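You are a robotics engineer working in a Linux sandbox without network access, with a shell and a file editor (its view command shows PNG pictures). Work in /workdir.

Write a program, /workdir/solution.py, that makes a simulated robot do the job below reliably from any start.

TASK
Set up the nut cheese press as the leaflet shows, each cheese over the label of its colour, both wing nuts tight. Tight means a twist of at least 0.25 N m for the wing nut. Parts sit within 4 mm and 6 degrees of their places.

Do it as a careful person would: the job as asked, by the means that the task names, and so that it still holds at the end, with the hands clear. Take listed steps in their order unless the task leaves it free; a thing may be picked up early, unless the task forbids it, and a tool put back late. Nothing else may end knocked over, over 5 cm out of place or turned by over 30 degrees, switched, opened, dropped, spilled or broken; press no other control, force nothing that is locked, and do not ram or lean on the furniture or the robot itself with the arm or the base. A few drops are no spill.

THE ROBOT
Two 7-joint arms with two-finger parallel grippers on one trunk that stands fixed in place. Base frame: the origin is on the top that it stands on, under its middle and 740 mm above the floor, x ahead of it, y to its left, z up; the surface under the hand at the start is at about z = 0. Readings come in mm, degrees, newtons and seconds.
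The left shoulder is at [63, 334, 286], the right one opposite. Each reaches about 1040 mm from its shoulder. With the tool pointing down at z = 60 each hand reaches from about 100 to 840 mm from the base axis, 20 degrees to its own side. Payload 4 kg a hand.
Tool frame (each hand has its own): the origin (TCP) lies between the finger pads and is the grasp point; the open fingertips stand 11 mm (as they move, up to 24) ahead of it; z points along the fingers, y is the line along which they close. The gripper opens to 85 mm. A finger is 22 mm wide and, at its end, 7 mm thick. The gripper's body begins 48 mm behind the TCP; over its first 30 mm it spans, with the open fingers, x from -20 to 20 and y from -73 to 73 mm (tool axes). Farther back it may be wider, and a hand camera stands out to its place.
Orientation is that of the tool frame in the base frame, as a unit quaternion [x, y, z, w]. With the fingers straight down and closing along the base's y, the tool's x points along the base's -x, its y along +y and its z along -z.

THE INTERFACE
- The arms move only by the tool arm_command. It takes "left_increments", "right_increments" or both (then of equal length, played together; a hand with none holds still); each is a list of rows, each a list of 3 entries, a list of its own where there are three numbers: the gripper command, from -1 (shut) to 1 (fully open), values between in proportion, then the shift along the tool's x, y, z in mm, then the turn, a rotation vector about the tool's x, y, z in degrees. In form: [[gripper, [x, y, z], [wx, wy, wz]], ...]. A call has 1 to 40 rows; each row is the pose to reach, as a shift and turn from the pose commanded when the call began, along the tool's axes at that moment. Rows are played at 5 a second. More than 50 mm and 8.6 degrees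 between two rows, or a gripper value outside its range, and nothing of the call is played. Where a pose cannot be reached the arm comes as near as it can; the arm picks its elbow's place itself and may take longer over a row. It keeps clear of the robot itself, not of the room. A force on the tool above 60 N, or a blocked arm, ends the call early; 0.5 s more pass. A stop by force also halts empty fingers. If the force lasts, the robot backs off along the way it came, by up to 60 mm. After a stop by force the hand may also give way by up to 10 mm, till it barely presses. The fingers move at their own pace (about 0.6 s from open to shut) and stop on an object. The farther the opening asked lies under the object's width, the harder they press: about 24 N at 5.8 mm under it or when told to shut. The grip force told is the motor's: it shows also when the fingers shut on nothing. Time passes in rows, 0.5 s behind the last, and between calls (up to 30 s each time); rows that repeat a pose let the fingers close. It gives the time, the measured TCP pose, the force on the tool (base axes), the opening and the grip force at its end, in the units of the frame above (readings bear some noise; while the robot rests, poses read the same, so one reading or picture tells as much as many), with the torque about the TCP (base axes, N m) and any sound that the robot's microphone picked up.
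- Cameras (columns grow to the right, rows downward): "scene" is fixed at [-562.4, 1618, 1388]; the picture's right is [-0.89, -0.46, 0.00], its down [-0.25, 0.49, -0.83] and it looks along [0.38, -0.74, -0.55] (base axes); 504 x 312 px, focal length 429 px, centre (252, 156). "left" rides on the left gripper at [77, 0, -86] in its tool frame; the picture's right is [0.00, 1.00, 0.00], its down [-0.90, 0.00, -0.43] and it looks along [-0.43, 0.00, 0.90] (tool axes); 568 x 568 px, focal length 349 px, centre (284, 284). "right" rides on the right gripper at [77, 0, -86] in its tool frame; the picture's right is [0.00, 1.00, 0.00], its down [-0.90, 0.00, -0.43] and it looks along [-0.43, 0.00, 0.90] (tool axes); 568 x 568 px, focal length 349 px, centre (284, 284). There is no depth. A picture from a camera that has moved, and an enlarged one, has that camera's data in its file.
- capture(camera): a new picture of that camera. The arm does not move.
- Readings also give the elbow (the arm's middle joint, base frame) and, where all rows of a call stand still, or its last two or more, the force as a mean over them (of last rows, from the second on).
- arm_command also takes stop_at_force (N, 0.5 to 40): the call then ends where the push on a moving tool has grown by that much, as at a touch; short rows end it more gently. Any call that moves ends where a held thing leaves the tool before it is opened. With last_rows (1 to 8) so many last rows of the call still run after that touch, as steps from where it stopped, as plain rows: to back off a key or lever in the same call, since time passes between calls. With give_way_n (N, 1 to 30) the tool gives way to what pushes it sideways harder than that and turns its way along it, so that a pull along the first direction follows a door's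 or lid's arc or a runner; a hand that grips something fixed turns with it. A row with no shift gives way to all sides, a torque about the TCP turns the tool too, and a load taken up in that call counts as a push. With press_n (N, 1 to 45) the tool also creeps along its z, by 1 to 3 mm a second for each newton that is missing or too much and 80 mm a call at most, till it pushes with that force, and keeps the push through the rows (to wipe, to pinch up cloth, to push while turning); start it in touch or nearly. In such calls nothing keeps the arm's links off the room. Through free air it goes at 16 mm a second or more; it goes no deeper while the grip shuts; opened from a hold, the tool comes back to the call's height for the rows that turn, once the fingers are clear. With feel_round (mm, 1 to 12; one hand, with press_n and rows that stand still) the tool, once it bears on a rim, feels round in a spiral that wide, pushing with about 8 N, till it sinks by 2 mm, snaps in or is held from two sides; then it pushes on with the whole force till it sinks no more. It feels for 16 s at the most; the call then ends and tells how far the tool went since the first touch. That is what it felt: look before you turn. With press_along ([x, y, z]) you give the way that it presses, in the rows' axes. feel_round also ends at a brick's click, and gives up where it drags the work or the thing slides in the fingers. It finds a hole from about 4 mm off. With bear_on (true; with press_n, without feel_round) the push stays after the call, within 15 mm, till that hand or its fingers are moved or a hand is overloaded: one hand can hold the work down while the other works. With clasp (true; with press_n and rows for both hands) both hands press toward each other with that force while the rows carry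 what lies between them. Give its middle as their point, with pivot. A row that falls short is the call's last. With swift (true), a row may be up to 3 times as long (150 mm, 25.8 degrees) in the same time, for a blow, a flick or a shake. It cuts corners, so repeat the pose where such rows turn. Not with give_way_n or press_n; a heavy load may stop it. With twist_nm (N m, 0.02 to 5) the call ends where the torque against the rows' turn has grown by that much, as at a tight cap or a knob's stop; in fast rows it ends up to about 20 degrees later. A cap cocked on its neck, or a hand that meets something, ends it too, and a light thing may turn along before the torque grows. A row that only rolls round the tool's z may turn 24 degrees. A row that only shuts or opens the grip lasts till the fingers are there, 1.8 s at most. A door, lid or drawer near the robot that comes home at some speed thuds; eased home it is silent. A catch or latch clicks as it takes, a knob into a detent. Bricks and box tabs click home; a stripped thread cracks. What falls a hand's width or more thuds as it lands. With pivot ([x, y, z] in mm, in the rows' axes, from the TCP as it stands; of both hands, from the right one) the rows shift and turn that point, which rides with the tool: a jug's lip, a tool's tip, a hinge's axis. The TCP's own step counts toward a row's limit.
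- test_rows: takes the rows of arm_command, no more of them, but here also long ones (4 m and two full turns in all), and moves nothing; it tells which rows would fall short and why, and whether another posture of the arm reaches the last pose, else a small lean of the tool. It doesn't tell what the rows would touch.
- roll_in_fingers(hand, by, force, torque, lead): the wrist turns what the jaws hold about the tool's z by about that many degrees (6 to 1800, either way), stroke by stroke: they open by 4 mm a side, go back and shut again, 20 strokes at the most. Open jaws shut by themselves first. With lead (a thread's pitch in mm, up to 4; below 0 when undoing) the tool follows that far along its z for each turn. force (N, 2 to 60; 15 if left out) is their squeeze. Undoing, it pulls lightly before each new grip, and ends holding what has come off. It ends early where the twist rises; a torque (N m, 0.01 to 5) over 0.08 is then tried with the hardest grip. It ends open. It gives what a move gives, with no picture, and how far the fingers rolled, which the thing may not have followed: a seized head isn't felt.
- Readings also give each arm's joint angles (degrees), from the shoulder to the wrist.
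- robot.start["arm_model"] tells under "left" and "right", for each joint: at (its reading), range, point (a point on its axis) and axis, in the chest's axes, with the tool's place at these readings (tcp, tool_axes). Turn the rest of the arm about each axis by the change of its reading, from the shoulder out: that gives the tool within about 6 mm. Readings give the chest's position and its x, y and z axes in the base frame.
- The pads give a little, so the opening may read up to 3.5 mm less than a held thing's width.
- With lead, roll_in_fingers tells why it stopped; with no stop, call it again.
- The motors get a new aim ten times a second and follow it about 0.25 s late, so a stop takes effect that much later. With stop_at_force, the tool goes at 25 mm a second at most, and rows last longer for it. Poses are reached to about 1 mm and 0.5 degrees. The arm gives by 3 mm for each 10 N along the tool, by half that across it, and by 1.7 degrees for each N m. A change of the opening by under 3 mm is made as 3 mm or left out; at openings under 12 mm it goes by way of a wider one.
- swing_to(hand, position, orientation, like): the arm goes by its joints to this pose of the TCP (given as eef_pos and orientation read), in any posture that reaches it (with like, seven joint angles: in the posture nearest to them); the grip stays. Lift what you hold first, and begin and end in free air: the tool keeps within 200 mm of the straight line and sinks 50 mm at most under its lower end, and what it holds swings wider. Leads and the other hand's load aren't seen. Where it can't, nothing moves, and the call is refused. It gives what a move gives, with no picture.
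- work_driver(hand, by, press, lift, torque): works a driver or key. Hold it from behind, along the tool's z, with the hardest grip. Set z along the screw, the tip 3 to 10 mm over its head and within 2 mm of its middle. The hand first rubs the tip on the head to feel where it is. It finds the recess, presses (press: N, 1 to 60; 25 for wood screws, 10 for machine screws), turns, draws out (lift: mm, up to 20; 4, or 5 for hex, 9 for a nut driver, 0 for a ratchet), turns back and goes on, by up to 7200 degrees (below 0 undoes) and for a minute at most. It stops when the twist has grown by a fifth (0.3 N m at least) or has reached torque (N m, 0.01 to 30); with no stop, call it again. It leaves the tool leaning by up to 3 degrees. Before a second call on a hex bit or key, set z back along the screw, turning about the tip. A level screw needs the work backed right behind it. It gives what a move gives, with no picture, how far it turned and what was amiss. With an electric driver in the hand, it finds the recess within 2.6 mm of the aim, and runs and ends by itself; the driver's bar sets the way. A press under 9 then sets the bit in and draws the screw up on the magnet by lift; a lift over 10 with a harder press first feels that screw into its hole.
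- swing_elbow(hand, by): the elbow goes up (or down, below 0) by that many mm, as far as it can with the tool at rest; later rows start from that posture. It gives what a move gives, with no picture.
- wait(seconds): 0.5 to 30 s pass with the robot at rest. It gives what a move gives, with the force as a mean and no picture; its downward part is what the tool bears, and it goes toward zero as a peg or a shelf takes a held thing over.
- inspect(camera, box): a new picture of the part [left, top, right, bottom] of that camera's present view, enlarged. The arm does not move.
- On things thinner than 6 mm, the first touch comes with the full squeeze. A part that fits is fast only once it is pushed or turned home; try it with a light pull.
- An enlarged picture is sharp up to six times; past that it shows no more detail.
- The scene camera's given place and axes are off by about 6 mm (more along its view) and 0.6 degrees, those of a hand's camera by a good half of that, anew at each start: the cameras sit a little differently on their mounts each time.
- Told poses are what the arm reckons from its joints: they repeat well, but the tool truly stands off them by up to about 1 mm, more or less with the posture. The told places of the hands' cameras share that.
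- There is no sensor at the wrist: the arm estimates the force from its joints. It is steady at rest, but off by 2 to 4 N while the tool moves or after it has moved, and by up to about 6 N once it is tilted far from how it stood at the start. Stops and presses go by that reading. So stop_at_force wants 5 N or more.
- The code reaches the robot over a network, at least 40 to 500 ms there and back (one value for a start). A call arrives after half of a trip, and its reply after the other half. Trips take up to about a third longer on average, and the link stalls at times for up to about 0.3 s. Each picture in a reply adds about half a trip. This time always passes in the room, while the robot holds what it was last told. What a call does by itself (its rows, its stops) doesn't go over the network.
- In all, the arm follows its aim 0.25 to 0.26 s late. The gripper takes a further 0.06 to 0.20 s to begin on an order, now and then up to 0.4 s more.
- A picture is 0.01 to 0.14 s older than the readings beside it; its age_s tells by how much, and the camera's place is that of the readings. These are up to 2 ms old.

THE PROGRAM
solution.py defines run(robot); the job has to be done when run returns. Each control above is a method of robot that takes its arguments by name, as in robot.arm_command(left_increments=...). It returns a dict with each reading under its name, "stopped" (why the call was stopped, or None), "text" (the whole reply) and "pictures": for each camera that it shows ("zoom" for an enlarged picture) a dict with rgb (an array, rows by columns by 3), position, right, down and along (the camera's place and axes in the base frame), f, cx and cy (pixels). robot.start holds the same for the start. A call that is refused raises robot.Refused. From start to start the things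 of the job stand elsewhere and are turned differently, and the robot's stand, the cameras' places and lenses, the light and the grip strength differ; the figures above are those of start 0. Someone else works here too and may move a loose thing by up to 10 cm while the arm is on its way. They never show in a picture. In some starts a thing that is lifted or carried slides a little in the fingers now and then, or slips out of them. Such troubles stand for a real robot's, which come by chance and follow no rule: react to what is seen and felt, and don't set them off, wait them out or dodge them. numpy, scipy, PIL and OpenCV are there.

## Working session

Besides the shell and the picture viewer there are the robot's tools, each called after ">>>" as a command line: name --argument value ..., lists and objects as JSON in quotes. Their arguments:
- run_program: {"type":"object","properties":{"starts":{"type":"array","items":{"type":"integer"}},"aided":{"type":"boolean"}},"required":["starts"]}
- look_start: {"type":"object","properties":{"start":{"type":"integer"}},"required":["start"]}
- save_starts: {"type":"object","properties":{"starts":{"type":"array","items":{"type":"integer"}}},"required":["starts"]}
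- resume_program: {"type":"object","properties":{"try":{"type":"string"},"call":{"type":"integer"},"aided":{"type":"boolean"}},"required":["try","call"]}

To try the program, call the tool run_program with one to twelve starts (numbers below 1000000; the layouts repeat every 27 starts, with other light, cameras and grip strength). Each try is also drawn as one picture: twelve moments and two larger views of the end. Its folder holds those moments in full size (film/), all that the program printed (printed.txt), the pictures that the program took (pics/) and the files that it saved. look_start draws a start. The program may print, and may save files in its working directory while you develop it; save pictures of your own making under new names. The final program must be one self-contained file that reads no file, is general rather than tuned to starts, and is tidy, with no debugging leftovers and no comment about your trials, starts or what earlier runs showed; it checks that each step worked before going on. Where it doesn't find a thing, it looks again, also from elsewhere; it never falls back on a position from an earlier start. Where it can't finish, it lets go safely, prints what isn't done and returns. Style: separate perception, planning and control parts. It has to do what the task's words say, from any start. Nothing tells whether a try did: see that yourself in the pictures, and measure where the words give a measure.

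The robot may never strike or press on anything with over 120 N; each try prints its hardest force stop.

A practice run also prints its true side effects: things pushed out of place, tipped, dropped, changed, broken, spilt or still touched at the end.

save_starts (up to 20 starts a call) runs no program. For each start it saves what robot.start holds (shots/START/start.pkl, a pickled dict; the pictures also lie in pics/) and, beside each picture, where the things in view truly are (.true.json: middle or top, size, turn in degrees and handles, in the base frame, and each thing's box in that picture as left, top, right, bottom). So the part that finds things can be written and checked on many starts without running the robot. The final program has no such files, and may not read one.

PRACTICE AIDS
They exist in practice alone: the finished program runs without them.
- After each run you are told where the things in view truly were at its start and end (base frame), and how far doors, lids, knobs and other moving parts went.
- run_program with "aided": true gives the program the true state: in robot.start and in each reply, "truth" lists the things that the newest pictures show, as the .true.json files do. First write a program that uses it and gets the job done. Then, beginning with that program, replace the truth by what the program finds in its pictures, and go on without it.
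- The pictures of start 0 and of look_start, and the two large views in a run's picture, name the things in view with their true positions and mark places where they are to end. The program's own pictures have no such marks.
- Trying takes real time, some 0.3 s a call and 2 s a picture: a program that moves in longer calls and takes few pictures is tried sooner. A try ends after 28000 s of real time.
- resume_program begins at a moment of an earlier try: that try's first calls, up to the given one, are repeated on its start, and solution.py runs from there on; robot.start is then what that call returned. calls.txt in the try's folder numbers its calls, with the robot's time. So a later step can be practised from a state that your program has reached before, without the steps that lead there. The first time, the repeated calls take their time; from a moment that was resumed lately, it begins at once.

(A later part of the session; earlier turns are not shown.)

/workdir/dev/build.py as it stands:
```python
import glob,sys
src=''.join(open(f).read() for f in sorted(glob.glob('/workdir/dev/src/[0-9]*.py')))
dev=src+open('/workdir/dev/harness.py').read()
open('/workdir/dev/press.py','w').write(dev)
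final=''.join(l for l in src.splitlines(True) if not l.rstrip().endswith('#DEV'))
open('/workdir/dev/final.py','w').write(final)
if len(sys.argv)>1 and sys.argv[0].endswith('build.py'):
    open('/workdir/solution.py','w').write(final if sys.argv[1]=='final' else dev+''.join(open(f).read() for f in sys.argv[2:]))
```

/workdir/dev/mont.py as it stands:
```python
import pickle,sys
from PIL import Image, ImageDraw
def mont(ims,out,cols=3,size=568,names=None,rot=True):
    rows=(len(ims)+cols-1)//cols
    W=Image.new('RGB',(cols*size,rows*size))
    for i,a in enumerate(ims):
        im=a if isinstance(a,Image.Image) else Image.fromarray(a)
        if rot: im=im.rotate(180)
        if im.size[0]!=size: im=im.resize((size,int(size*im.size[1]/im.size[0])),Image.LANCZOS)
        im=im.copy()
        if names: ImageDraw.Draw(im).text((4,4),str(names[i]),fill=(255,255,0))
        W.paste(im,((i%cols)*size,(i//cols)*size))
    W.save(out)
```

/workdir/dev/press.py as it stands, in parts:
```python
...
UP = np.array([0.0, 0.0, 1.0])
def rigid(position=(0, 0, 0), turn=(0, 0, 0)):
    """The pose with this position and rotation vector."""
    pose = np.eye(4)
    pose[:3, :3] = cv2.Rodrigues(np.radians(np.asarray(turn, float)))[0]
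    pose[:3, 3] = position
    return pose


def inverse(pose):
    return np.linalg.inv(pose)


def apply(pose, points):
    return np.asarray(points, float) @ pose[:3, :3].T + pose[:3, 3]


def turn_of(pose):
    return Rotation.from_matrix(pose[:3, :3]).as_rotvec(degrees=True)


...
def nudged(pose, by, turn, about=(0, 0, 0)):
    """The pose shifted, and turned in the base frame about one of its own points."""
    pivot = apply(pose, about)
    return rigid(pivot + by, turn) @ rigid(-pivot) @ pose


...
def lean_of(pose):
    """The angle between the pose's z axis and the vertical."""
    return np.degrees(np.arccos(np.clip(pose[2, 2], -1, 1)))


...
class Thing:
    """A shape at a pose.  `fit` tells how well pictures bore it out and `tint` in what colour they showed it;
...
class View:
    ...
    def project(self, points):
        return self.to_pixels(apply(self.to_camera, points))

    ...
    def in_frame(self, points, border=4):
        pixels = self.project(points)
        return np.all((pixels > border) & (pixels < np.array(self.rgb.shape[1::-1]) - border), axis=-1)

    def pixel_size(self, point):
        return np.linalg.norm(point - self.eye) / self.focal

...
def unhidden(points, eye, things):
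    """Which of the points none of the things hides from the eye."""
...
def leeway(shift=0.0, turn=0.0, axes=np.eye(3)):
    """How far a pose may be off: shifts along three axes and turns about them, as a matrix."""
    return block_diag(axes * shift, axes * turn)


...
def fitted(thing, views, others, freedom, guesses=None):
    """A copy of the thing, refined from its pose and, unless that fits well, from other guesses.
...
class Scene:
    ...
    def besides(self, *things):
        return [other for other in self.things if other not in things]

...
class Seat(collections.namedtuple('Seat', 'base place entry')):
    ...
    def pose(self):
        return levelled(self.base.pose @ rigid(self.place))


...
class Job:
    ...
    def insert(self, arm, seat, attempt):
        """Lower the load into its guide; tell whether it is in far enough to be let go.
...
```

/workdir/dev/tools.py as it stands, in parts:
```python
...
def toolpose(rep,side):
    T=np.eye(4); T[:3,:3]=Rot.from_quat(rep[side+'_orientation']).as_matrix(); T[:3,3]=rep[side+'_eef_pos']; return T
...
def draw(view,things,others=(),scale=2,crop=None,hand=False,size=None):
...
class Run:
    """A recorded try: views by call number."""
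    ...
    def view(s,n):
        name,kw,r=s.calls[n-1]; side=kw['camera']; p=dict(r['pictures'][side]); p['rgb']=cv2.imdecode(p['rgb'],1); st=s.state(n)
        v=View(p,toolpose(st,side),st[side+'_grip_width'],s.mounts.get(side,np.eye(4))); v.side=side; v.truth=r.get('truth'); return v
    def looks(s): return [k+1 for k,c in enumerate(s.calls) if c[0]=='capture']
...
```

```bash
cd /workdir; for s in 102 104 105; do echo "== $s"; grep -v "peak\| find \|fallen" runs/037_start$s/log.txt | grep -B7 -A9 MISHAP | cut -c1-190 | sed 's/ Tz .* q7 [-0-9]*//' ; done | head -150
```

```text
== 102
#97 ===== cheese
#97 grasp cheese 2.83 [ 271.44 -233.39   35.07  210.     -3.      5.2 ]
#98    l t=219.7 n=12 [419.8 380.  229.8 116.2   0.1   0.2] e [-0.2  0.  -0.2] [ 0.1  0.2 -0.2] w 60.70 0.00 F [-0.5 -1.  -0.5] 
#99    r t=222.5 n=10 [ 270.8 -232.8   95.1  209.8   -3.     5.4] e [-0.64  0.59  0.03] [ 0.   0.2 -0.2] w 58.30 0.10 F [1.1 1.2 0.9] 
#100 follow cheese 0.77 [ 269.55 -234.9     4.  ] [ 0.16 -0.33  0.  ]  0.00
#101    r t=224.4 n=1 [ 271.4 -234.7   61.1  210.3   -3.     5.1] e [-0.83 -0.39  0.07] [-0.  -0.1  0.1] w 58.10 0.10 F [ 1.1 -1.   1.9] 
#102    r t=226.2 n=6 [ 272.8 -232.4   46.8  210.3   -3.     5. ] e [ 0.38  0.93 11.8 ] [ 0.  -0.2  0.1] w 58.30 0.10 F [0.7 0.2 3.3] stop_at_force stopped in row 5 (rig
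#102 MISHAP the fingers met something at the cheese
#103    r t=227.3 n=2 [ 272.6 -233.6   77.2  210.3   -3.     5. ] e [ 0.18 -0.27  0.4 ] [ 0.  -0.2  0.1] w 58.10 0.00 F [ 0.3 -0.5  0.3] 
#104    r t=229.2 n=5 [ 291.  -222.7  155.5  210.1   -0.2   -0.1] e [-0.2  -0.3   0.17] [-0.2 -0.1  0.1] w 85.10 0.10 F [-0.6 -1.4  0.6] 
#106    r t=233.6 n=16 [ 269.6 -260.1  155.5   89.8    0.2   -0.1] e [ 0.05 -0.2   0.17] [ 0.2 -0.1 -0.2] w 85.10 0.10 F [1.1 2.4 0.3] 
#107 sought cheese 0.72 [ 272.02 -265.85   16.  ] 0.00 
#107 grasp cheese 7.51 [ 273.35 -261.36   35.83  253.43  -11.5     3.42]
#108    r t=248.3 n=25 [ 272.8 -261.    95.7  253.6  -11.7    3.6] e [-0.55  0.36 -0.13] [-0.2  0.2  0.2] w 58.10 0.00 F [1.9 0.8 2.8] 
#109 follow cheese 0.74 [ 272.07 -265.64    4.  ] [0.06 0.21 0.  ]  -1.57
#110    r t=249.9 n=1 [ 273.7 -261.4   62.1  253.4  -11.5    3.6] e [-0.26  0.1   0.13] [-0.   0.1  0.1] w 58.30 0.00 F [1.5 0.4 1.8] 
#111    r t=251.8 n=6 [ 273.3 -261.2   35.4  253.4  -11.5    3.5] e [-0.37  0.05 -0.3 ] [0.  0.1 0.2] w 58.10 0.10 F [0.5 0.6 2. ] stop_at_force
== 104
#42 ===== drain plate
#42 grasp drain plate 1.37 [365.3  279.83  34.97 210.    -0.     0.  ]
#43    l t=100.7 n=12 [365.1 280.5  95.4 210.    0.1   0.1] e [-0.2   0.67  0.43] [0.1 0.1 0. ] w 56.80 0.10 F [-0.1  0.8  0.9] 
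#44 follow drain plate 0.68 [365.32 279.94   4.  ] [0.02 0.11 0.  ]  0.00
#45    l t=102.4 n=1 [364.8 279.2  60.9 210.    0.1   0.1] e [-0.72 -0.07  0.36] [0.1 0.1 0. ] w 56.80 0.10 F [-1.   1.3  0. ] 
#46    l t=104.2 n=6 [365.8 279.9  34.9 210.    0.1   0.1] e [-0.24 -0.11  0.29] [0.1 0.1 0. ] w 56.80 0.10 F [-0.5  0.4  0.8] stop_at_force
#47    l t=105.3 n=1 [365.8 279.9  35.  210.    0.1   0.1] e [-0.24 -0.11  0.39] [0.1 0.1 0. ] w 39.60 0.00 F [-0.4  0.4  0.7] 
#47 MISHAP the fingers missed the drain plate
#48    l t=106.7 n=3 [365.8 279.5  65.3 210.    0.1   0. ] e [-0.24 -0.51  0.69] [0.1 0.  0. ] w 49.60 0.10 F [-1.8  2.6 -0.7] 
#49    l t=108.5 n=5 [387.4 292.6 154.  210.1  -0.   -0. ] e [0.43 0.16 0.33] [-0.  -0.   0.1] w 85.20 0.10 F [-1.3  1.4  0.4] 
#51    l t=112.6 n=16 [365.5 254.9 154.3  89.9   0.2  -0. ] e [ 0.18 -0.04  0.63] [ 0.2  0.  -0.1] w 85.20 0.00 F [0.2 2.8 0.8] 
#52 sought drain plate 0.83 [335.48 223.39  11.  ] 0.00 
#52 grasp drain plate 2.67 [335.48 223.39  34.97  15.16  -0.     0.  ]
#53    l t=121.9 n=13 [335.  223.2  95.1  15.1  -0.    0.1] e [-0.48 -0.19  0.13] [-0.   0.1 -0.1] w 56.40 0.10 F [-1.1  1.5 -0.3] 
#54 follow drain plate 0.71 [335.14 223.45   4.  ] [-0.34  0.07  0.  ]  0.16
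#55    l t=123.4 n=1 [335.  223.4  61.3  15.1  -0.    0.1] e [-0.61 -0.24  0.46] [-0.   0.1 -0.2] w 56.40 0.20 F [-0.6 -1.   1.3] 
#56    l t=125.2 n=6 [335.4 223.2  34.8  15.1  -0.    0.1] e [-0.35 -0.49  0.29] [-0.   0.1 -0.2] w 56.40 0.10 F [-1.5  1.4  0.5] stop_at_force
== 105
#75    l t=178.4 n=19 [272.3 287.3 107.  134.8   8.4   8.6] e [-0.28 -0.22  0.32] [-0.1  0.1 -0.2] w 66.40 0.10 F [-1.   1.   2.4] 
#76 follow mould 0.90 [269.6  290.76   4.  ] [0.08 0.18 0.  ]  0.00
#77    l t=180.0 n=1 [273.5 288.1  72.4 134.8   8.4   8.6] e [0.56 0.19 0.03] [-0.1  0.1 -0.3] w 66.40 0.00 F [-1.   1.6  3.4] 
#78    l t=182.0 n=6 [272.2 287.4  47.  134.8   8.4   8.6] e [ 0.09 -0.11  0.35] [-0.1  0.1 -0.3] w 66.40 0.00 F [-1.1  0.7  2.4] stop_at_force
#79    l t=183.7 n=1 [272.  287.3  46.9 135.2   8.3   8.5] e [-0.11 -0.21  0.25] [-0.1 -0.   0.1] w 52.40 17.80 F [-1.2  1.1  2.3] 
#80    l t=189.5 n=15 [347.6 -24.2  97.8 120.3  10.2   6. ] e [0.01 0.19 0.6 ] [-0. -0.  0.] w 51.20 13.80 F [-1.2  0.9  1.5] 
#81 held mould 0.27 [ 1.33 -2.17 14.82] [ 9.34  1.02 -1.33] 
#81 MISHAP I cannot make out the mould in the fingers
#82    l t=199.7 n=8 [211.6 -24.6  61.6 120.2  10.3   6. ] e [-0.5  -1.03  1.7 ] [ 0.1 -0.  -0.1] w 51.20 13.50 F [2.4 0.7 3.1] 
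#83    l t=201.0 n=5 [211.8 -24.1  60.4 120.3  10.1   6.1] e [-0.3  -0.53 20.5 ] [-0.1  0.1  0.1] w 51.20 13.90 F [-1.1  0.7  1.1] stop_at_force stopped in row 3 (left ha
#84    l t=202.8 n=4 [211.9 -23.  116.1 120.3  10.1   6. ] e [-0.2   0.57  0.7 ] [-0.2 -0.   0.1] w 60.80 0.20 F [ 0.5  0.4 -0.6] 
#85    l t=204.8 n=5 [221.7 -42.3 164.1 120.   -0.2  -0. ] e [-0.47 -0.08  0.35] [-0.2 -0.  -0. ] w 85.20 0.00 F [-0.7  1.   1.7] 
#87    l t=209.4 n=16 [184.8 -20.6 164.2  -0.3  -0.1   0.1] e [ 0.13 -0.03  0.45] [-0.1  0.1 -0.3] w 85.20 0.10 F [ 0.  -0.1  1.2] 
#88 check mould 0.22 [-0.32  0.04  0.14] 0.92 
#88 sought mould 0.65 [204.85 -24.37  25.53] 89.34 
#88 grasp mould 10.72 [206.37 -32.93  36.97 128.19  38.81   8.29]
#89    l t=243.7 n=24 [206.2 -33.2  97.1 128.1  39.1   8.3] e [-0.17 -0.27  0.13] [ 0.3  0.  -0.1] w 68.40 0.10 F [-1.3  1.1  2.6] 
--
#110 seat mould [-0.24  0.35 -1.87] [0.1 1.9 5.9]
#111    l t=295.4 n=4 [345.  -20.  125.4  60.4  -0.1  -0.3] e [-0.71 -0.03 -0.07] [ 0.  -0.1  0. ] w 60.50 0.10 F [-0.5  1.3 -1. ] 
#112 check mould 0.84 [ 0.23 -0.68  0.33] 0.15 
#112 ===== mould
#112 grasp mould 6.58 [266.91 373.12  46.68 150.     6.    10.39]
#113    l t=301.1 n=19 [267.3 373.5 106.5 150.1   6.   10.3] e [ 0.39  0.38 -0.18] [-0.  -0.1  0.1] w 66.40 0.00 F [1.  0.7 3. ] 
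#114 follow mould 0.14 [261.92 375.65   4.  ] [-1.23  0.36  0.  ]  0.00
#114 MISHAP the mould is not where it was
#115    l t=303.1 n=2 [267.  373.3 136.4 150.1   6.   10.4] e [ 0.09  0.18 -0.28] [-0.  -0.   0.1] w 66.40 0.00 F [0.4 0.4 0.7] 
#116    l t=304.9 n=4 [285.3 362.9 158.3 149.9   0.2  -0.2] e [ 0.5   0.11 -0.95] [ 0.2 -0.2 -0.1] w 85.20 0.20 F [-1.8  0.2  1.2] 
#118    l t=309.4 n=16 [263.  400.6 158.3 270.2  -0.3  -0.2] e [-0.15  0.31 -0.95] [-0.3 -0.2  0.2] w 85.20 0.00 F [ 0.  -0.3 -0.3] 
#119 sought mould 0.92 [229.61 328.73  28.04] 0.24 
#119 grasp mould inf False
#119 grasp mould inf False
#119 grasp mould inf False
#119 grasp mould 9.01 [233.75 336.18  47.8  240.4  -21.08  11.72]
#120    l t=322.6 n=9 [234.3 336.6 107.  240.3 -21.4  11.8] e [ 0.55  0.42 -0.8 ] [-0.4  0.1 -0.1] w 62.40 0.00 F [-0.4  0.2 -0.6] 
--
#186 seat plunger [ 0.75 -0.12 -0.4 ] [ 1.3 -0.1  0.3]
#187    r t=458.1 n=4 [346.  -85.7 160.9 239.9  -0.2   0. ] e [ 0.27  0.36 -0.69] [-0.1 -0.1 -0.2] w 31.60 0.10 F [ 1.   0.4 -1.2] 
#188 check plunger 0.72 [-0.79 -0.55  2.71] 3.45 
#188 ===== plunger
#188 grasp plunger 0.00 [ 347.99 -319.91   44.23  240.     -0.      0.  ]
#189    r t=462.6 n=12 [ 347.6 -319.9  103.5  240.    -0.1    0.2] e [-0.39  0.01 -0.73] [-0.1  0.2  0. ] w 35.60 0.00 F [0.7 0.3 0.8] 
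#190 follow plunger 0.02 [ 347.09 -319.1     4.  ] [-0.9   0.81  0.  ]  0.00
#190 MISHAP the plunger is not where it was
#191    r t=464.6 n=2 [ 347.6 -320.1  134.4  240.    -0.1   -0.1] e [-0.39 -0.19  0.17] [-0.1 -0.1  0. ] w 35.60 0.00 F [-0.3 -0.8 -1.5] 
#192    r t=466.7 n=3 [ 360.  -297.9  157.4  240.    -0.    -0.2] e [-0.49  0.36 -0.53] [-0.  -0.2  0. ] w 85.20 0.00 F [ 0.5 -0.7 -0.1] 
#194    r t=471.2 n=16 [ 360.5 -341.2  157.9  119.7    0.2    0.1] e [ 0.01  0.36 -0.03] [ 0.2  0.1 -0.3] w 85.20 0.00 F [ 0.7 -1.2  0.5] 
#195 sought plunger 0.78 [ 277.37 -376.75   23.8 ] 0.00 
#195 grasp plunger 4.20 [ 279.94 -381.21   45.98  120.     10.39    6.  ]
#196    r t=481.0 n=5 [ 279.2 -381.2  105.3  120.    10.4    6.2] e [-0.74  0.01 -0.68] [-0.   0.2  0. ] w 36.40 0.10 F [ 1.3 -0.3  0.8] 
#197 follow plunger 0.79 [ 277.42 -377.02    4.  ] [ 0.05 -0.26  0.  ]  0.00
#198    r t=482.7 n=1 [ 280.5 -380.7   72.7  120.2   10.4    6.3] e [-0.23  0.78  0.04] [0.  0.3 0.2] w 36.40 0.00 F [ 1.  -0.8  1.2] 
#199    r t=484.7 n=6 [ 279.9 -381.8   45.5  120.2   10.3    6.2] e [-0.32  0.44 -0.44] [-0.   0.2  0.2] w 36.40 0.10 F [0.9 0.  0.7] stop_at_force
--
#237 ends 99.30 100.83
#238    r t=584.2 n=4 [348.7  12.1 179.3 270.1  -0.1   0.1] e [ 3.17 -1.05 -2.3 ] [-0.   0.  -0.1] w 43.90 0.00 F [ 0.4 -0.8  0. ] 
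#239 check bar 0.83 [-0.03  0.12 -1.53] 0.34 
#239 ===== spring
#239 grasp spring 58.81 [ 418.35 -270.05   42.96  270.     -0.      0.  ]
#240    r t=590.5 n=13 [ 421.  -271.4   99.4  269.8   -0.1    0.1] e [ 2.65 -1.35 -3.56] [-0.1  0.1 -0.2] w 30.00 0.10 F [ 1.  -0.8 -0.2] 
#241 follow spring 0.02 [ 418.18 -270.41    4.  ] [-0.17 -0.36  0.  ]  0.00
#241 MISHAP the spring is not where it was
#242    r t=592.5 n=2 [ 420.7 -271.3  130.2  269.8   -0.    -0. ] e [-0.3  0.1  0.8] [ 0.1 -0.1 -0. ] w 30.00 0.10 F [ 0.5  0.  -0.7] 
#243    r t=594.5 n=3 [ 417.3 -244.5  156.8  270.2    0.    -0.3] e [-1.05  0.55  0.73] [-0.  -0.3  0.2] w 84.80 0.10 F [ 1.  -1.6 -0.2] 
#245    r t=599.0 n=16 [ 439.8 -281.9  156.8  150.1    0.1   -0.1] e [-0.2   0.65  0.73] [ 0.1 -0.1  0.1] w 84.80 0.10 F [ 0.7 -0.4  1.1] 
#246 sought spring 0.45 [ 428.16 -250.45   11.85] 90.00 
#246 grasp spring 30.25 [ 427.83 -239.19   35.69  234.76  -23.16   -2.31]
#247    r t=621.7 n=16 [ 427.4 -238.4   96.   234.6  -23.    -2.4] e [-0.43  0.79  0.31] [ 0.1 -0.2 -0.1] w 32.00 0.10 F [ 0.9 -1.6 -0.6] 
#248 follow spring 0.46 [ 420.13 -263.27   11.85] [-0.32 -0.89  0.  ]  -32.50
#249    r t=623.6 n=1 [ 427.9 -240.5   61.6  235.   -23.    -2.5] e [0.11 0.32 0.21] [ 0.1 -0.1 -0.3] w 32.00 0.10 F [-0.2 -2.2  0. ] 
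#250    r t=625.5 n=6 [ 427.1 -239.7   36.1  235.1  -23.    -2.5] e [-0.15  0.65  0.62] [ 0.1 -0.1 -0.2] w 32.00 0.10 F [ 1.  -1.4  0.7] stop_at_force
#251    r t=627.0 n=1 [ 427.2 -239.6   36.9  235.1  -23.    -2.6] e [-0.05  0.75  1.42] [ 0.2 -0.2 -0.1] w 15.60 9.00 F [ 0.4 -0.7  2.3] 
#252 held spring 0.44 [-0.27 -0.14  0.58] [ 0.53 -0.14 -0.  ] 
#253    r t=630.6 n=32 [ 428.3 -234.1   55.2  230.2  -24.2   -2.4] e [ -33.61 -161.2     6.67] [ 11.6  90.3 107.5] w 12.00 0.10 F [ 0.2 -1.   0.4]  stopped in row 3 (rig
#253 MISHAP stopped in row 3 (right hand): the held thing left the tool; the commanded pose is now the measured one
#254    r t=632.2 n=3 [ 428.6 -233.9   85.4  230.4  -24.1   -2.5] e [0.3 0.2 0.2] [ 0.2 -0.   0.1] w 26.00 0.00 F [ 0.5 -1.9 -0.9] 
#255    r t=634.7 n=8 [ 441.  -225.3  159.9  240.1   -0.1   -0.1] e [ 0.05 -0.31 -0.06] [-0.1 -0.1  0.1] w 85.20 0.00 F [ 0.7 -2.6  0.5] 
#257    r t=639.2 n=16 [ 440.6 -267.8  160.2  119.9    0.3   -0. ] e [-0.35  0.5   0.24] [ 0.3 -0.  -0.1] w 85.20 0.10 F [ 0.6 -1.2 -0.6] 
#258 elbow 13.32
#259 sought spring 0.65 [ 522.15 -140.49    8.6 ] 103.30 
#260    r t=652.2 n=5 [ 534.4 -161.6  152.9  119.9    0.3   -0. ] e [-0.25  0.54  0.03] [ 0.3 -0.  -0.1] w 85.20 0.00 F [ 0.7 -1.1 -0.3] 
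#261 elbow 13.92
#263    r t=658.2 n=16 [ 534.3 -119.3  153.2  240.    -0.1   -0.1] e [-0.35 -0.46  0.33] [-0.1 -0.1  0. ] w 85.20 0.10 F [ 0.3 -0.9 -0.1] 
#264 sought spring 0.48 [ 427.35 -249.33   11.85] 90.00 
```

```bash
cd /workdir; grep -v "peak\| find \|fallen" runs/037_start105/log.txt | sed -n '/^#21[0-9] ===== bar/,/^#239 check/p;/^#264 /,/===== wing/p' | cut -c1-190 | sed 's/ Tz .* q7 [-0-9]*//' | grep -v "n=[123] " | head -110; python - <<'E'
import sys; sys.path.insert(0,'/workdir/dev')
from tools import *
r=Run('037_start105'); print([n for n in r.looks() if 185<n<270])
E
```

```text
#218 ===== bar
#219    r t=530.3 n=4 [345.9  95.4 194.5 120.   -0.1   0.1] e [-0.11  0.35 -1.  ] [-0.1  0.1 -0.1] w 85.20 0.00 F [ 0.6 -0.3 -0.3] 
#220 rod 0.70 [-0.28  0.09  0.  ] [345.73  95.14   0.  ]
#221    r t=533.2 n=6 [ 345.9 -136.8  194.8  120.    -0.1    0.1] e [ 0.27  0.06 -0.7 ] [-0.1  0.1 -0.1] w 85.20 0.20 F [ 0.1 -0.3 -0.1] 
#222 rod 0.60 [ 1.01 -0.    0.  ] [ 346.63 -136.86    0.  ]
#222 grasp bar 3.27 [ 460.18 -207.2    39.73  270.56   -2.53    0.29]
#223    r t=539.3 n=22 [ 460.2 -207.5  168.9  270.5   -2.4    0.3] e [ 0.02 -0.3  -0.37] [ 0.1  0.  -0.1] w 50.40 0.10 F [ 0.2 -0.3  0.6] 
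#224 follow bar 0.95 [ 460.13 -242.01   14.77] [-0.25  0.32  0.  ]  90.65
#226    r t=543.6 n=6 [ 460.2 -207.    40.   270.5   -2.4    0.3] e [-0.13  0.16 -0.33] [ 0.1  0.  -0.2] w 50.40 0.10 F [ 0.6 -0.7  0.3] stop_at_force
#228    r t=550.6 n=15 [379.6  13.5 199.4 270.2   0.2   0. ] e [-0.56  0.56 -0.03] [ 0.1 -0.   0.1] w 32.00 36.60 F [ 1.4 -1.4 -1. ] 
#229 held bar 0.79 [0.49 0.17 0.09] [ 0.   -0.01 -0.16] 
#229 rod 0.81 [-0.22  0.79  0.  ] [345.51  95.93   0.  ]
#231 entry [  0.1    0.37 -59.43] 0.11
#232    r t=556.2 n=4 [345.8  13.  172.4 270.2   0.2   0. ] e [ 0.28 -0.09 -0.28] [ 0.1 -0.  -0. ] w 32.00 37.00 F [ 1.8 -0.6 -1.8] stop_at_force
#232 seat bar [0.   0.17 0.17] [ 1.8 -0.6 -1.8]
#233 held bar 0.78 [-0.08  0.   -0.25] [ 0.   -0.09 -0.  ] 
#233 ends 145.24 145.91
#235    r t=561.9 n=12 [346.   13.1 142.8 270.2  -0.2  -0. ] e [ 0.47 -0.05 15.88] [-0.1 -0.1 -0. ] w 32.00 36.80 F [1.4 0.1 0. ] stop_at_force stopped in row 10 (right h
#235 seat bar [ -0.2    0.1  -16.86] [1.4 0.1 0. ]
#237 held bar 0.73 [-0.06 -0.18  0.04] [ 0.   -0.02 -0.  ] 
#237 ends 99.30 100.83
#238    r t=584.2 n=4 [348.7  12.1 179.3 270.1  -0.1   0.1] e [ 3.17 -1.05 -2.3 ] [-0.   0.  -0.1] w 43.90 0.00 F [ 0.4 -0.8  0. ] 
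#239 check bar 0.83 [-0.03  0.12 -1.53] 0.34 
#264 sought spring 0.48 [ 427.35 -249.33   11.85] 90.00 
#264 grasp spring 28.27 [ 426.51 -238.13   35.72  237.68  -22.93   -3.33]
#265    r t=690.7 n=7 [ 426.  -238.5   96.   237.7  -23.    -3.2] e [-0.51 -0.37  0.28] [-0.1  0.2  0. ] w 31.60 0.10 F [ 1.5 -0.7 -0.9] 
#266 follow spring 0.51 [ 420.11 -262.64   11.85] [-0.15 -1.01  0.  ]  -32.28
#268    r t=694.4 n=6 [ 427.8 -239.3   35.2  235.5  -23.    -2.4] e [ 0.17  0.25 -0.05] [0.1 0.  0.2] w 31.60 0.00 F [ 1.  -1.1 -0.4] stop_at_force
#270 held spring 0.48 [-0.11 -0.11  0.54] [ 0.97 -0.26  0.  ] 
#271    r t=705.1 n=32 [461.8 -74.4  48.7  90.2 -56.1  -0. ] e [ 0.42 -0.56  0.4 ] [-0.  0.  0.] w 16.00 10.60 F [ 0.8 -1.8 -0.4] 
#272 elbow 13.92
#273    r t=709.4 n=5 [461.9 -73.4  33.1  90.1 -56.    0.1] e [0.52 0.44 4.8 ] [ 0.1  0.1 -0.1] w 12.30 0.00 F [ 0.3 -1.4 -0.5] stop_at_force stopped in row 5 (right h
#274    r t=711.1 n=4 [461.4 -74.   87.9  90.3 -55.9  -0. ] e [ 0.02 -0.16 -0.2 ] [0.1 0.1 0.1] w 26.40 0.00 F [ 0.7 -1.5 -0.4] 
#275    r t=714.6 n=13 [ 462.8 -120.3  155.7   90.1    0.2    0. ] e [ 0.33 -0.09  0.17] [0.2 0.  0.1] w 85.20 0.00 F [ 0.1 -1.2 -0.3] 
#277    r t=719.2 n=16 [484.9 -82.8 155.8 210.3   0.2   0.1] e [ 0.78 -0.09  0.27] [0.2 0.1 0.3] w 85.20 0.10 F [ 0.9  0.6 -0.1] 
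#278 sought spring 0.53 [ 478.93 -107.38    7.89] 90.00 
#278 grasp spring 18.76 [473.34 -91.28  26.15 280.49 -42.91 -14.49]
#279    r t=753.6 n=16 [473.1 -91.4  86.2 280.6 -43.3 -14.7] e [-0.24 -0.12  0.05] [-0.4 -0.1  0.1] w 31.60 0.10 F [ 0.8 -1.6 -1.2] 
#280 elbow -0.57
#281 follow spring 0.73 [ 482.37 -120.61    7.89] [0.27 0.61 0.  ]  12.26
#283    r t=759.2 n=6 [473.5 -90.7  26.2 280.  -43.  -14.1] e [-0.04 -0.06  0.44] [0.  0.  0.1] w 31.60 0.10 F [ 1.  -1.5 -0.2] stop_at_force
#285 held spring 0.57 [ 0.02 -0.28  0.43] [-0.46 -0.12 -0.  ] 
#286    r t=766.6 n=16 [470.1 -39.4  53.4 314.8  21.5  21.1] e [0.64 0.18 0.  ] [-0.1 -0.2 -0.3] w 16.00 11.30 F [ 1.  -0.3  0. ] 
#287 elbow -9.15
#288    r t=770.9 n=5 [469.6 -39.6  38.  315.2  21.1  21.4] e [ 0.14 -0.02  4.6 ] [-0.3 -0.1  0.2] w 16.00 11.10 F [1.  0.4 1.7] stop_at_force stopped in row 5 (right h
#289    r t=772.7 n=4 [469.2 -39.7  93.3 315.2  21.2  21.3] e [-0.26 -0.12  0.3 ] [-0.2 -0.1  0.2] w 26.40 0.00 F [ 0.5 -0.1  0. ] 
#290    r t=775.3 n=8 [438.9 -17.2 156.4 330.1   0.3   0.1] e [ 1.02 -0.14  0.95] [0.3 0.1 0.1] w 85.20 0.10 F [ 1.1 -1.3 -0.2] 
#292    r t=779.8 n=16 [481.3 -17.  155.7 209.8   0.1  -0.1] e [0.11 0.06 0.25] [ 0.1 -0.1 -0.2] w 85.20 0.10 F [ 1.  -0.8 -0.2] 
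#293 sought spring 0.85 [463.27 -32.26  14.48] 0.77 
#293 grasp spring 57.87 [463.13 -32.09  31.23 210.02  -0.59  -0.51]
#294    r t=784.1 n=4 [462.6 -32.2  91.6 210.   -0.5  -0.4] e [-0.53 -0.11  0.37] [ 0.1  0.1 -0. ] w 30.00 0.00 F [ 0.9 -1.2 -0.5] 
#295 follow spring 0.79 [463.41 -32.45   0.28] [ 0.01 -0.05  0.  ]  0.02
#297    r t=787.5 n=5 [463.9 -32.4  31.3 210.1  -0.4  -0.2] e [ 0.41 -0.05 -0.6 ] [0.2 0.3 0.1] w 30.00 0.10 F [ 2.  -1.  -0.1] stop_at_force
#299    r t=793.5 n=12 [ 342.3 -149.8  212.2  195.3    0.4    0.4] e [-0.2  -0.02 -0.08] [ 0.2  0.2 -0.1] w 16.80 14.80 F [ 0.9 -0.4  0.4] 
#300 held spring 0.63 [-0.15 -0.48  1.04] [-0.44  0.76  0.  ] 
#300 rod 0.65 [-0.12 -0.56  0.  ] [ 346.51 -136.63    0.  ]
#302 entry [  0.16   0.45 -44.14] -75.05
#303    r t=800.1 n=10 [ 347.2 -136.4  149.7  195.4    0.2    0. ] e [0.12 0.04 1.46] [-0.  -0.2  0. ] w 16.80 15.20 F [ 1.4 -2.   0.3] stop_at_force stopped in row 10 (ri
#303 seat spring [ 0.05 -0.58 -1.84] [ 1.4 -2.   0.3]
#304    r t=801.9 n=4 [ 347.2 -136.3  205.7  195.4    0.4   -0.1] e [0.12 0.14 1.  ] [ 0.1 -0.3  0. ] w 26.00 0.10 F [ 0.6 -1.  -0.3] 
#305 check spring 0.67 [-0.3   0.88 -1.04] 1.26 
#305 ===== spring
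#305 grasp spring 60.94 [ 505.75 -142.06   40.7   180.     -0.    -12.  ]
#306    r t=806.4 n=8 [ 506.  -142.1  101.5  180.    -0.   -11.9] e [ 0.25 -0.04  0.8 ] [-0.   0.1  0. ] w 30.00 0.10 F [ 1.1 -1.5  0.3] 
#307 elbow 13.48
#308 follow spring 0.72 [ 510.17 -141.57    0.  ] [-0.77  0.5   0.  ]  0.00
#310    r t=811.7 n=6 [ 505.4 -142.2   40.7  180.1    0.1  -11.9] e [ 0.18 -0.21  0.29] [0.1 0.1 0.1] w 30.00 0.00 F [ 0.1 -2.7  0.6] stop_at_force
#312    r t=818.5 n=14 [343.7  77.6 220.7 225.2   8.5  -8.4] e [-0.28  0.91  1.45] [-0.1 -0.1 -0.1] w 15.60 11.60 F [ 0.8 -0.6 -1.4] 
#313 held spring 0.60 [-2.73 -0.08  4.24] [-0.    0.64  0.  ] 
#313 rod 0.57 [-0.36  0.35  0.  ] [345.15  95.72   0.  ]
#315 entry [ -0.17   1.45 -42.79] 45.20
#316    r t=823.9 n=9 [343.3  94.8 196.5 225.1   8.5  -8.3] e [ 0.39  0.48 36.21] [-0.   0.1 -0.1] w 15.60 11.70 F [ 1.8 -0.3 -0.9] stop_at_force stopped in row 4 (right h
#316 seat spring [ -0.04  -1.23 -36.19] [ 1.8 -0.3 -0.9]
#317 held spring 0.52 [-0.55 -0.31  1.08] [-0.    1.36  0.  ] 
#318    r t=827.8 n=8 [342.3  92.1 161.1 225.1   8.3  -8.1] e [-1.26 -1.22 -0.37] [-0.2  0.2 -0.1] w 15.60 11.70 F [-2.2 -3.6  1.8] stop_at_force
#318 seat spring [1.78 1.86 0.38] [-2.2 -3.6  1.8]
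#319    r t=830.0 n=4 [343.8  92.7 216.8 225.3   8.5  -8.1] e [ 0.24 -0.62  0.33] [-0.1  0.2  0.1] w 26.40 0.00 F [ 0.4  0.  -0.3] 
#320 check spring 0.63 [-0.62  0.43 -1.21] 1.15 
#320 ===== wing nut
[188, 190, 193, 195, 197, 202, 206, 208, 214, 218, 220, 222, 224, 229, 233, 237, 239, 241, 244, 246, 248, 252, 256, 259, 262, 264, 266]
```

```bash
cd /workdir; python - <<'E'
import sys; sys.path.insert(0,'/workdir/dev')
from tools import *
r=Run('037_start105'); ims=[]; P=np.array([420.,-262,15])
for n in r.looks():
    if n>245: break
    v=r.view(n)
    if v.side!='right' or not v.in_frame(P,10) or not unhidden(P[None],v.eye,[v.hand])[0]: continue
    p=v.project(P); s=int(70/v.pixel_size(P))
    im=cv2.getRectSubPix(v.rgb.astype(np.uint8),(2*s,2*s),(float(p[0]),float(p[1]))); im=cv2.resize(im,(300,300),interpolation=cv2.INTER_CUBIC); cv2.putText(im,str(n),(5,25),0,.8,(255,255,0),2); ims.append(im)
ims=ims[-15:]
while len(ims)%5: ims.append(0*ims[0])
cv2.imwrite('/tmp/m.png',np.vstack([np.hstack(ims[k:k+5]) for k in range(0,len(ims),5)])[...,::-1])
E
grep -v "peak\| find \|fallen" runs/037_start105/log.txt | sed -n '/^#199 /,/^#218 ===== bar/p' | cut -c1-190 | sed 's/ Tz .* q7 [-0-9]*//'
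```

```text
#199    r t=484.7 n=6 [ 279.9 -381.8   45.5  120.2   10.3    6.2] e [-0.32  0.44 -0.44] [-0.   0.2  0.2] w 36.40 0.10 F [0.9 0.  0.7] stop_at_force
#200    r t=485.9 n=1 [ 279.9 -381.8   45.5  120.    10.5    6.2] e [-0.32  0.44 -0.44] [0.1 0.2 0.1] w 22.00 13.50 F [ 1.  -0.1  0.6] 
#201    r t=492.1 n=17 [348.7 -24.4 136.8 120.3  10.3   6.2] e [-0.43  0.59 -1.  ] [-0.1  0.   0.2] w 22.00 12.90 F [ 0.2 -0.7  0.7] 
#202 held plunger 0.56 [-0.15 -0.58  0.25] [-0.2  -0.11  0.  ] 
#202 follow slab 0.80 [345.5  -20.93   0.  ] [-0.89 -0.59  0.  ]  90.05
#202 follow mould 0.67 [346.03 -21.79  31.3 ] [ 0.53 -0.85  0.  ]  90.05
#203    r t=495.5 n=1 [348.8 -26.2 126.6 120.2  10.4   6.3] e [ 0.38  0.53 -0.42] [-0.   0.1  0.1] w 22.00 13.60 F [ 1.2  0.2 -0.5] 
#203 entry [ -0.74   0.01 -23.59] 89.88
#204    r t=497.7 n=7 [348.3 -26.4 107.1 120.2  10.4   6.3] e [ 0.61  0.32 -0.68] [-0.   0.1  0.1] w 22.00 13.10 F [ 1.2 -0.1 -0.6] stop_at_force
#204 seat plunger [-0.24  0.21  0.27] [ 1.2 -0.1 -0.6]
#205    r t=499.6 n=4 [348.1 -26.7 163.  120.2  10.4   6.2] e [0.41 0.02 0.22] [ 0.  -0.   0.1] w 32.00 0.20 F [ 2.2 -0.4 -0.2] 
#206 check plunger 0.77 [ 0.18  0.77 -1.31] 0.12 
#206 ===== plunger
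#206 grasp plunger 0.00 [ 347.56 -405.03   44.23  120.      0.      0.  ]
#207    r t=504.4 n=13 [ 347.  -405.2  104.1  120.    -0.1    0.1] e [-0.56 -0.17 -0.13] [-0.1  0.1 -0. ] w 36.00 0.10 F [ 0.7  0.4 -0.4] 
#208 follow plunger 0.76 [ 347.85 -404.57    4.  ] [0.28 0.46 0.  ]  0.00
#209    r t=506.1 n=1 [ 347.9 -403.9   69.8  119.9    0.     0.3] e [-0.51  0.51 -0.57] [ 0.   0.3 -0.1] w 36.00 0.00 F [0.8 0.6 0.5] 
#210    r t=508.1 n=6 [ 348.  -404.8   44.8  120.    -0.1    0.1] e [-0.36  0.28 -0.  ] [-0.1  0.1 -0. ] w 36.00 0.10 F [ 0.9 -1.4  0.2] stop_at_force
#211    r t=509.3 n=1 [ 348.  -404.9   44.8  120.    -0.1    0.1] e [-0.36  0.18 -0.  ] [-0.1  0.1 -0. ] w 21.60 14.20 F [ 1.1 -1.5  0.6] 
#212    r t=516.8 n=22 [346.   44.8 136.  119.7  -0.2  -0. ] e [ 0.19  0.78 -1.1 ] [-0.1 -0.1 -0.3] w 21.60 17.70 F [ 1.2 -0.9 -0.1] 
#213 elbow 14.10
#214 held plunger 0.59 [ 0.42 -0.2  15.99] [ 1.08  0.62 -0.  ] 
#214 follow slab 0.69 [345.87 -20.98   0.  ] [0.21 0.21 0.  ]  89.90
#214 follow mould 0.69 [345.81  44.61  31.3 ] [-0.17  0.09  0.  ]  89.90
#215    r t=522.5 n=1 [345.9  44.1 140.8 119.7  -0.1  -0.1] e [ 0.75  0.35 -0.68] [ 0.  -0.2 -0.3] w 21.60 17.30 F [ 0.4 -0.2 -1.2] 
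#215 entry [ -0.07   0.03 -22.72] -89.84
#216    r t=525.1 n=9 [345.7  44.2 118.6 119.7  -0.    0. ] e [0.62 0.42 1.84] [ 0.1 -0.1 -0.3] w 21.60 16.70 F [ 0.9 -1.4  4.9] stop_at_force
#216 seat plunger [ 0.23 -0.13 -2.52] [ 0.9 -1.4  4.9]
#217    r t=527.5 n=4 [345.3  44.1 172.1 119.7   0.1  -0.1] e [0.22 0.32 0.34] [ 0.2 -0.1 -0.3] w 32.00 0.00 F [ 0.3 -0.5  0.5] 
#218 check plunger 0.72 [ 0.29  0.36 -0.27] 0.38 
#218 ===== bar
```

View /tmp/m.png

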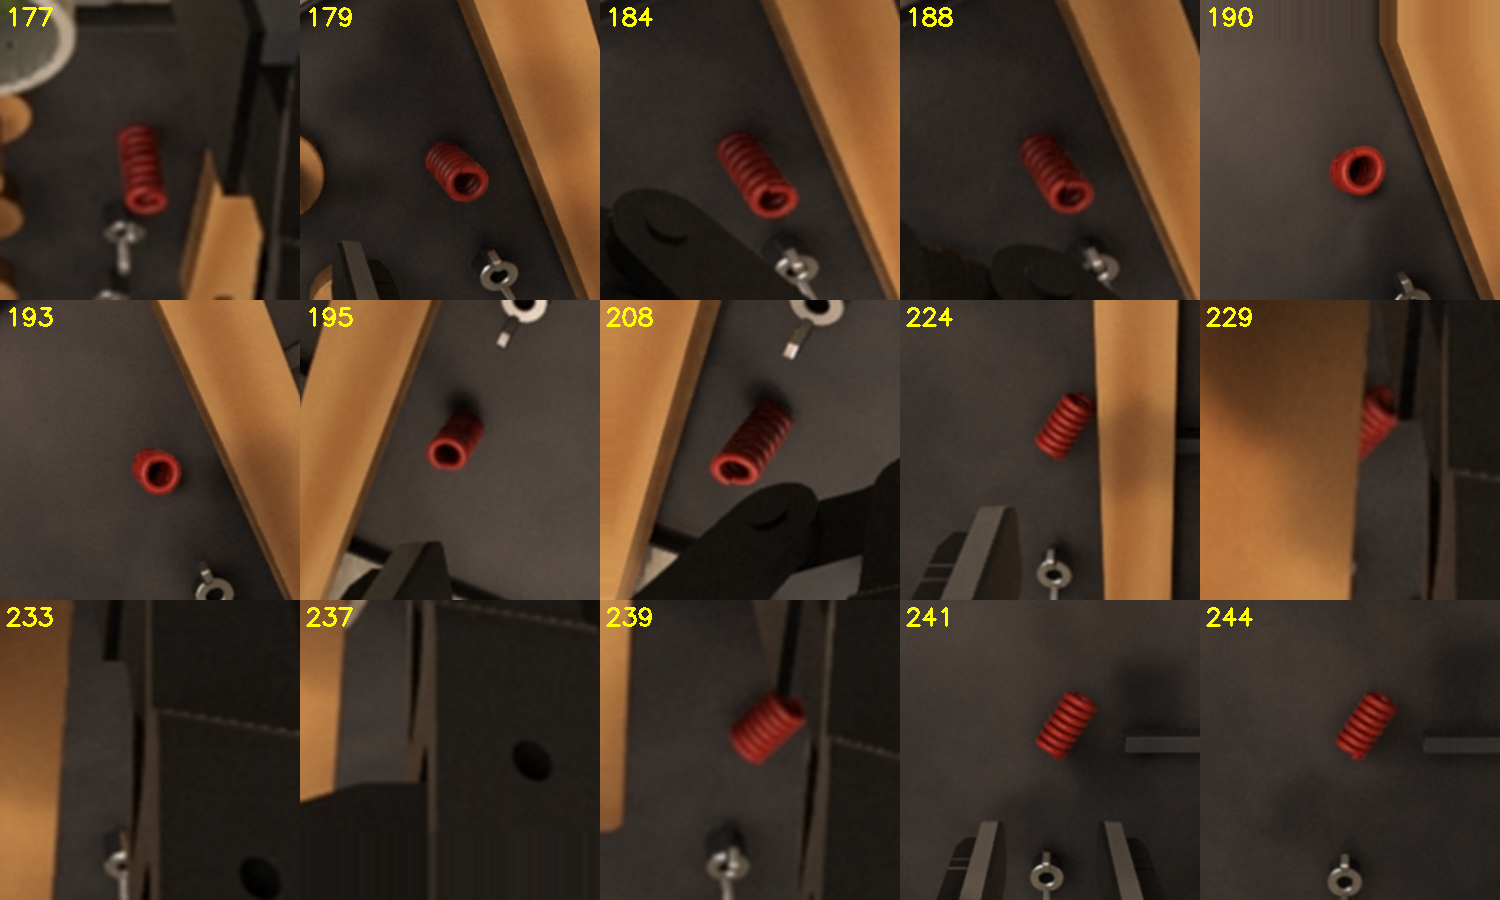

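```bash
cd /workdir; python - <<'E'
import sys; sys.path.insert(0,'/workdir/dev')
from tools import *
r=Run('037_start105'); base=toolpose(r.calls[210][2],'right')
for g,p,w in r.calls[211][1]['right_increments']:
    T=base@rigid(p,w); print(T[:3,3].round(0), 'plunger bottom %.0f'%(T[2,3]-40.8))
E
grep -h " held " runs/0{10,11,12,13,14,24,25,37}_*/log.txt | python -c "
import sys,re,numpy as np,collections
d=collections.defaultdict(list)
for l in sys.stdin:
    m=re.match(r'#\d+ held ([a-z ]+) ([\d.]+) \[([^\]]*)\]',l)
    v=np.array(m[3].split(),float); d[m[1]].append(v[2])
for k,v in d.items(): v=np.sort(v)[::-1]; print(k,len(v),v[v>4].round(0))
"
```

```text
[ 348. -405.   59.] plunger bottom 18
[ 352. -394.   62.] plunger bottom 21
[ 365. -363.   62.] plunger bottom 21
[ 372. -346.   75.] plunger bottom 34
[ 381. -323.   82.] plunger bottom 42
[ 388. -307.   90.] plunger bottom 49
[ 401. -275.   90.] plunger bottom 49
[ 418. -234.   90.] plunger bottom 49
[ 434. -194.   90.] plunger bottom 49
[ 440. -162.   90.] plunger bottom 49
[ 440. -117.   90.] plunger bottom 49
[440. -73.  90.] plunger bottom 49
[439. -45.  90.] plunger bottom 49
[430. -36.  92.] plunger bottom 52
[419. -26. 120.] plunger bottom 79
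[411. -18. 136.] plunger bottom 95
[398.  -5. 136.] plunger bottom 95
[390.   2. 151.] plunger bottom 110
[379.  13. 156.] plunger bottom 115
[368.  23. 149.] plunger bottom 108
[359.  31. 136.] plunger bottom 96
[346.  44. 136.] plunger bottom 96Traceback (most recent call last):
  File "<string>", line 6, in <module>
    v=np.array(m[3].split(),float); d[m[1]].append(v[2])
               ~^^^
TypeError: 'NoneType' object is not subscriptable
```

```bash
cd /workdir; grep -h "^#[0-9]* held " runs/0{10,11,12,13,14,24,25,37}_*/log.txt | python -c "
import sys,re,numpy as np,collections
d=collections.defaultdict(list)
for l in sys.stdin:
    m=re.match(r'#\d+ held ([a-z ]+) ([\d.]+) \[([^\]]*)\]',l)
    v=np.array(m[3].split(),float); d[m[1]].append(v[2])
for k,v in d.items(): v=np.sort(v)[::-1]; print(k,len(v),v[v>4].round(0))
"; grep -n "CLEARANCE" dev/src/*.py | cut -c1-170
```

```text
drip pan 118 [12. 12. 12. 11. 11. 10.  9.  5.  4.]
drain plate 209 []
mould 211 [15. 14.  5.]
cheese 201 [8. 7. 7. 6. 5. 4. 4.]
plunger 210 [18. 16. 15. 15.  9.  9.  8.  8.  7.  7.  7.  7.  6.  6.  4.  4.  4.]
bar 196 []
spring 183 [8. 8. 8. 6. 6. 5. 5. 4. 4.]
wing nut 155 []
dev/src/5_planning.py:8:CLEARANCE = 17.0
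dev/src/5_planning.py:245:    heights = [stance[2] + CLEARANCE + terrain.rise(apply(hand_pose(stance), points), margin)
dev/src/7_job.py:226:            above = seat.pose[2, 3] + seat.entry + CLEARANCE - destination[2, 3]
dev/src/7_job.py:248:        for above in (CLEARANCE, 5)[part.shape not in ASIDE:]:
dev/src/7_job.py:335:                self.travel(arm, shifted(tool, CLEARANCE * UP))
dev/src/7_job.py:336:                arm.lower(CLEARANCE + 3)
```

```bash
cd /workdir; cat > /tmp/h5.py <<'E'
import sys; sys.path.insert(0,'/workdir/dev')
from tools import *
r=Run('037_start105'); ims=[]
for n in (81,):
    sc=r.scene(n); v=r.view(n); part=sc.load; others=sc.besides(part)
    axes, pad = v.hand.pose[:3, :3], apply(v.hand.pose, 19 * UP)
    res=[]
    for swing in range(-42,43,7):
        for slide in np.arange(0,32,3.5):
            turn = axes @ (0, swing, 0); middle = apply(rigid(pad, turn), part.middle - pad - slide * UP)
            t=Thing('c',part.shape,nudged(part.pose,middle-part.middle,turn,part.shape.middle))
            s=fitted(t,[v],others,leeway((.8,.15,1.5),(0,1,0),axes),[])
            res.append((s.fit,swing,slide,s))
    res.sort(key=lambda x:-x[0])
    for f,sw,sl,s in res[:6]: print(n,round(f,2),sw,sl,axes.T@(s.middle-part.middle),axes.T@turn_of(s.pose@inverse(part.pose)),lean_of(s.pose))
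    ims.append(draw(v,[res[0][3]],crop=(part.middle,70)))
    ims.append(draw(v,[part],crop=(part.middle,70)))
cv2.imwrite('/tmp/m.png',np.hstack(ims)[...,::-1])
E
python /tmp/h5.py
```

```text
81 0.42 -35 7.0 [-2.28 -0.01  6.86] [  0.   -35.43   0.  ] 35.408247285862146
81 0.41 -42 7.0 [-4.88 -0.03  7.26] [ -0.   -40.99   0.  ] 40.968711324343204
81 0.41 -42 10.5 [-5.67  0.02  7.96] [  0.   -41.82   0.  ] 41.799782343332915
81 0.41 -42 0.0 [-1.49  0.06 -0.23] [ -0.   -41.39   0.  ] 41.375304548327684
81 0.4 -42 3.5 [-4.08 -0.07  6.33] [ -0.   -40.57   0.  ] 40.55462088088078
81 0.39 -35 10.5 [-3.03 -0.01  7.89] [  0.   -35.88  -0.  ] 35.85818386749786
```

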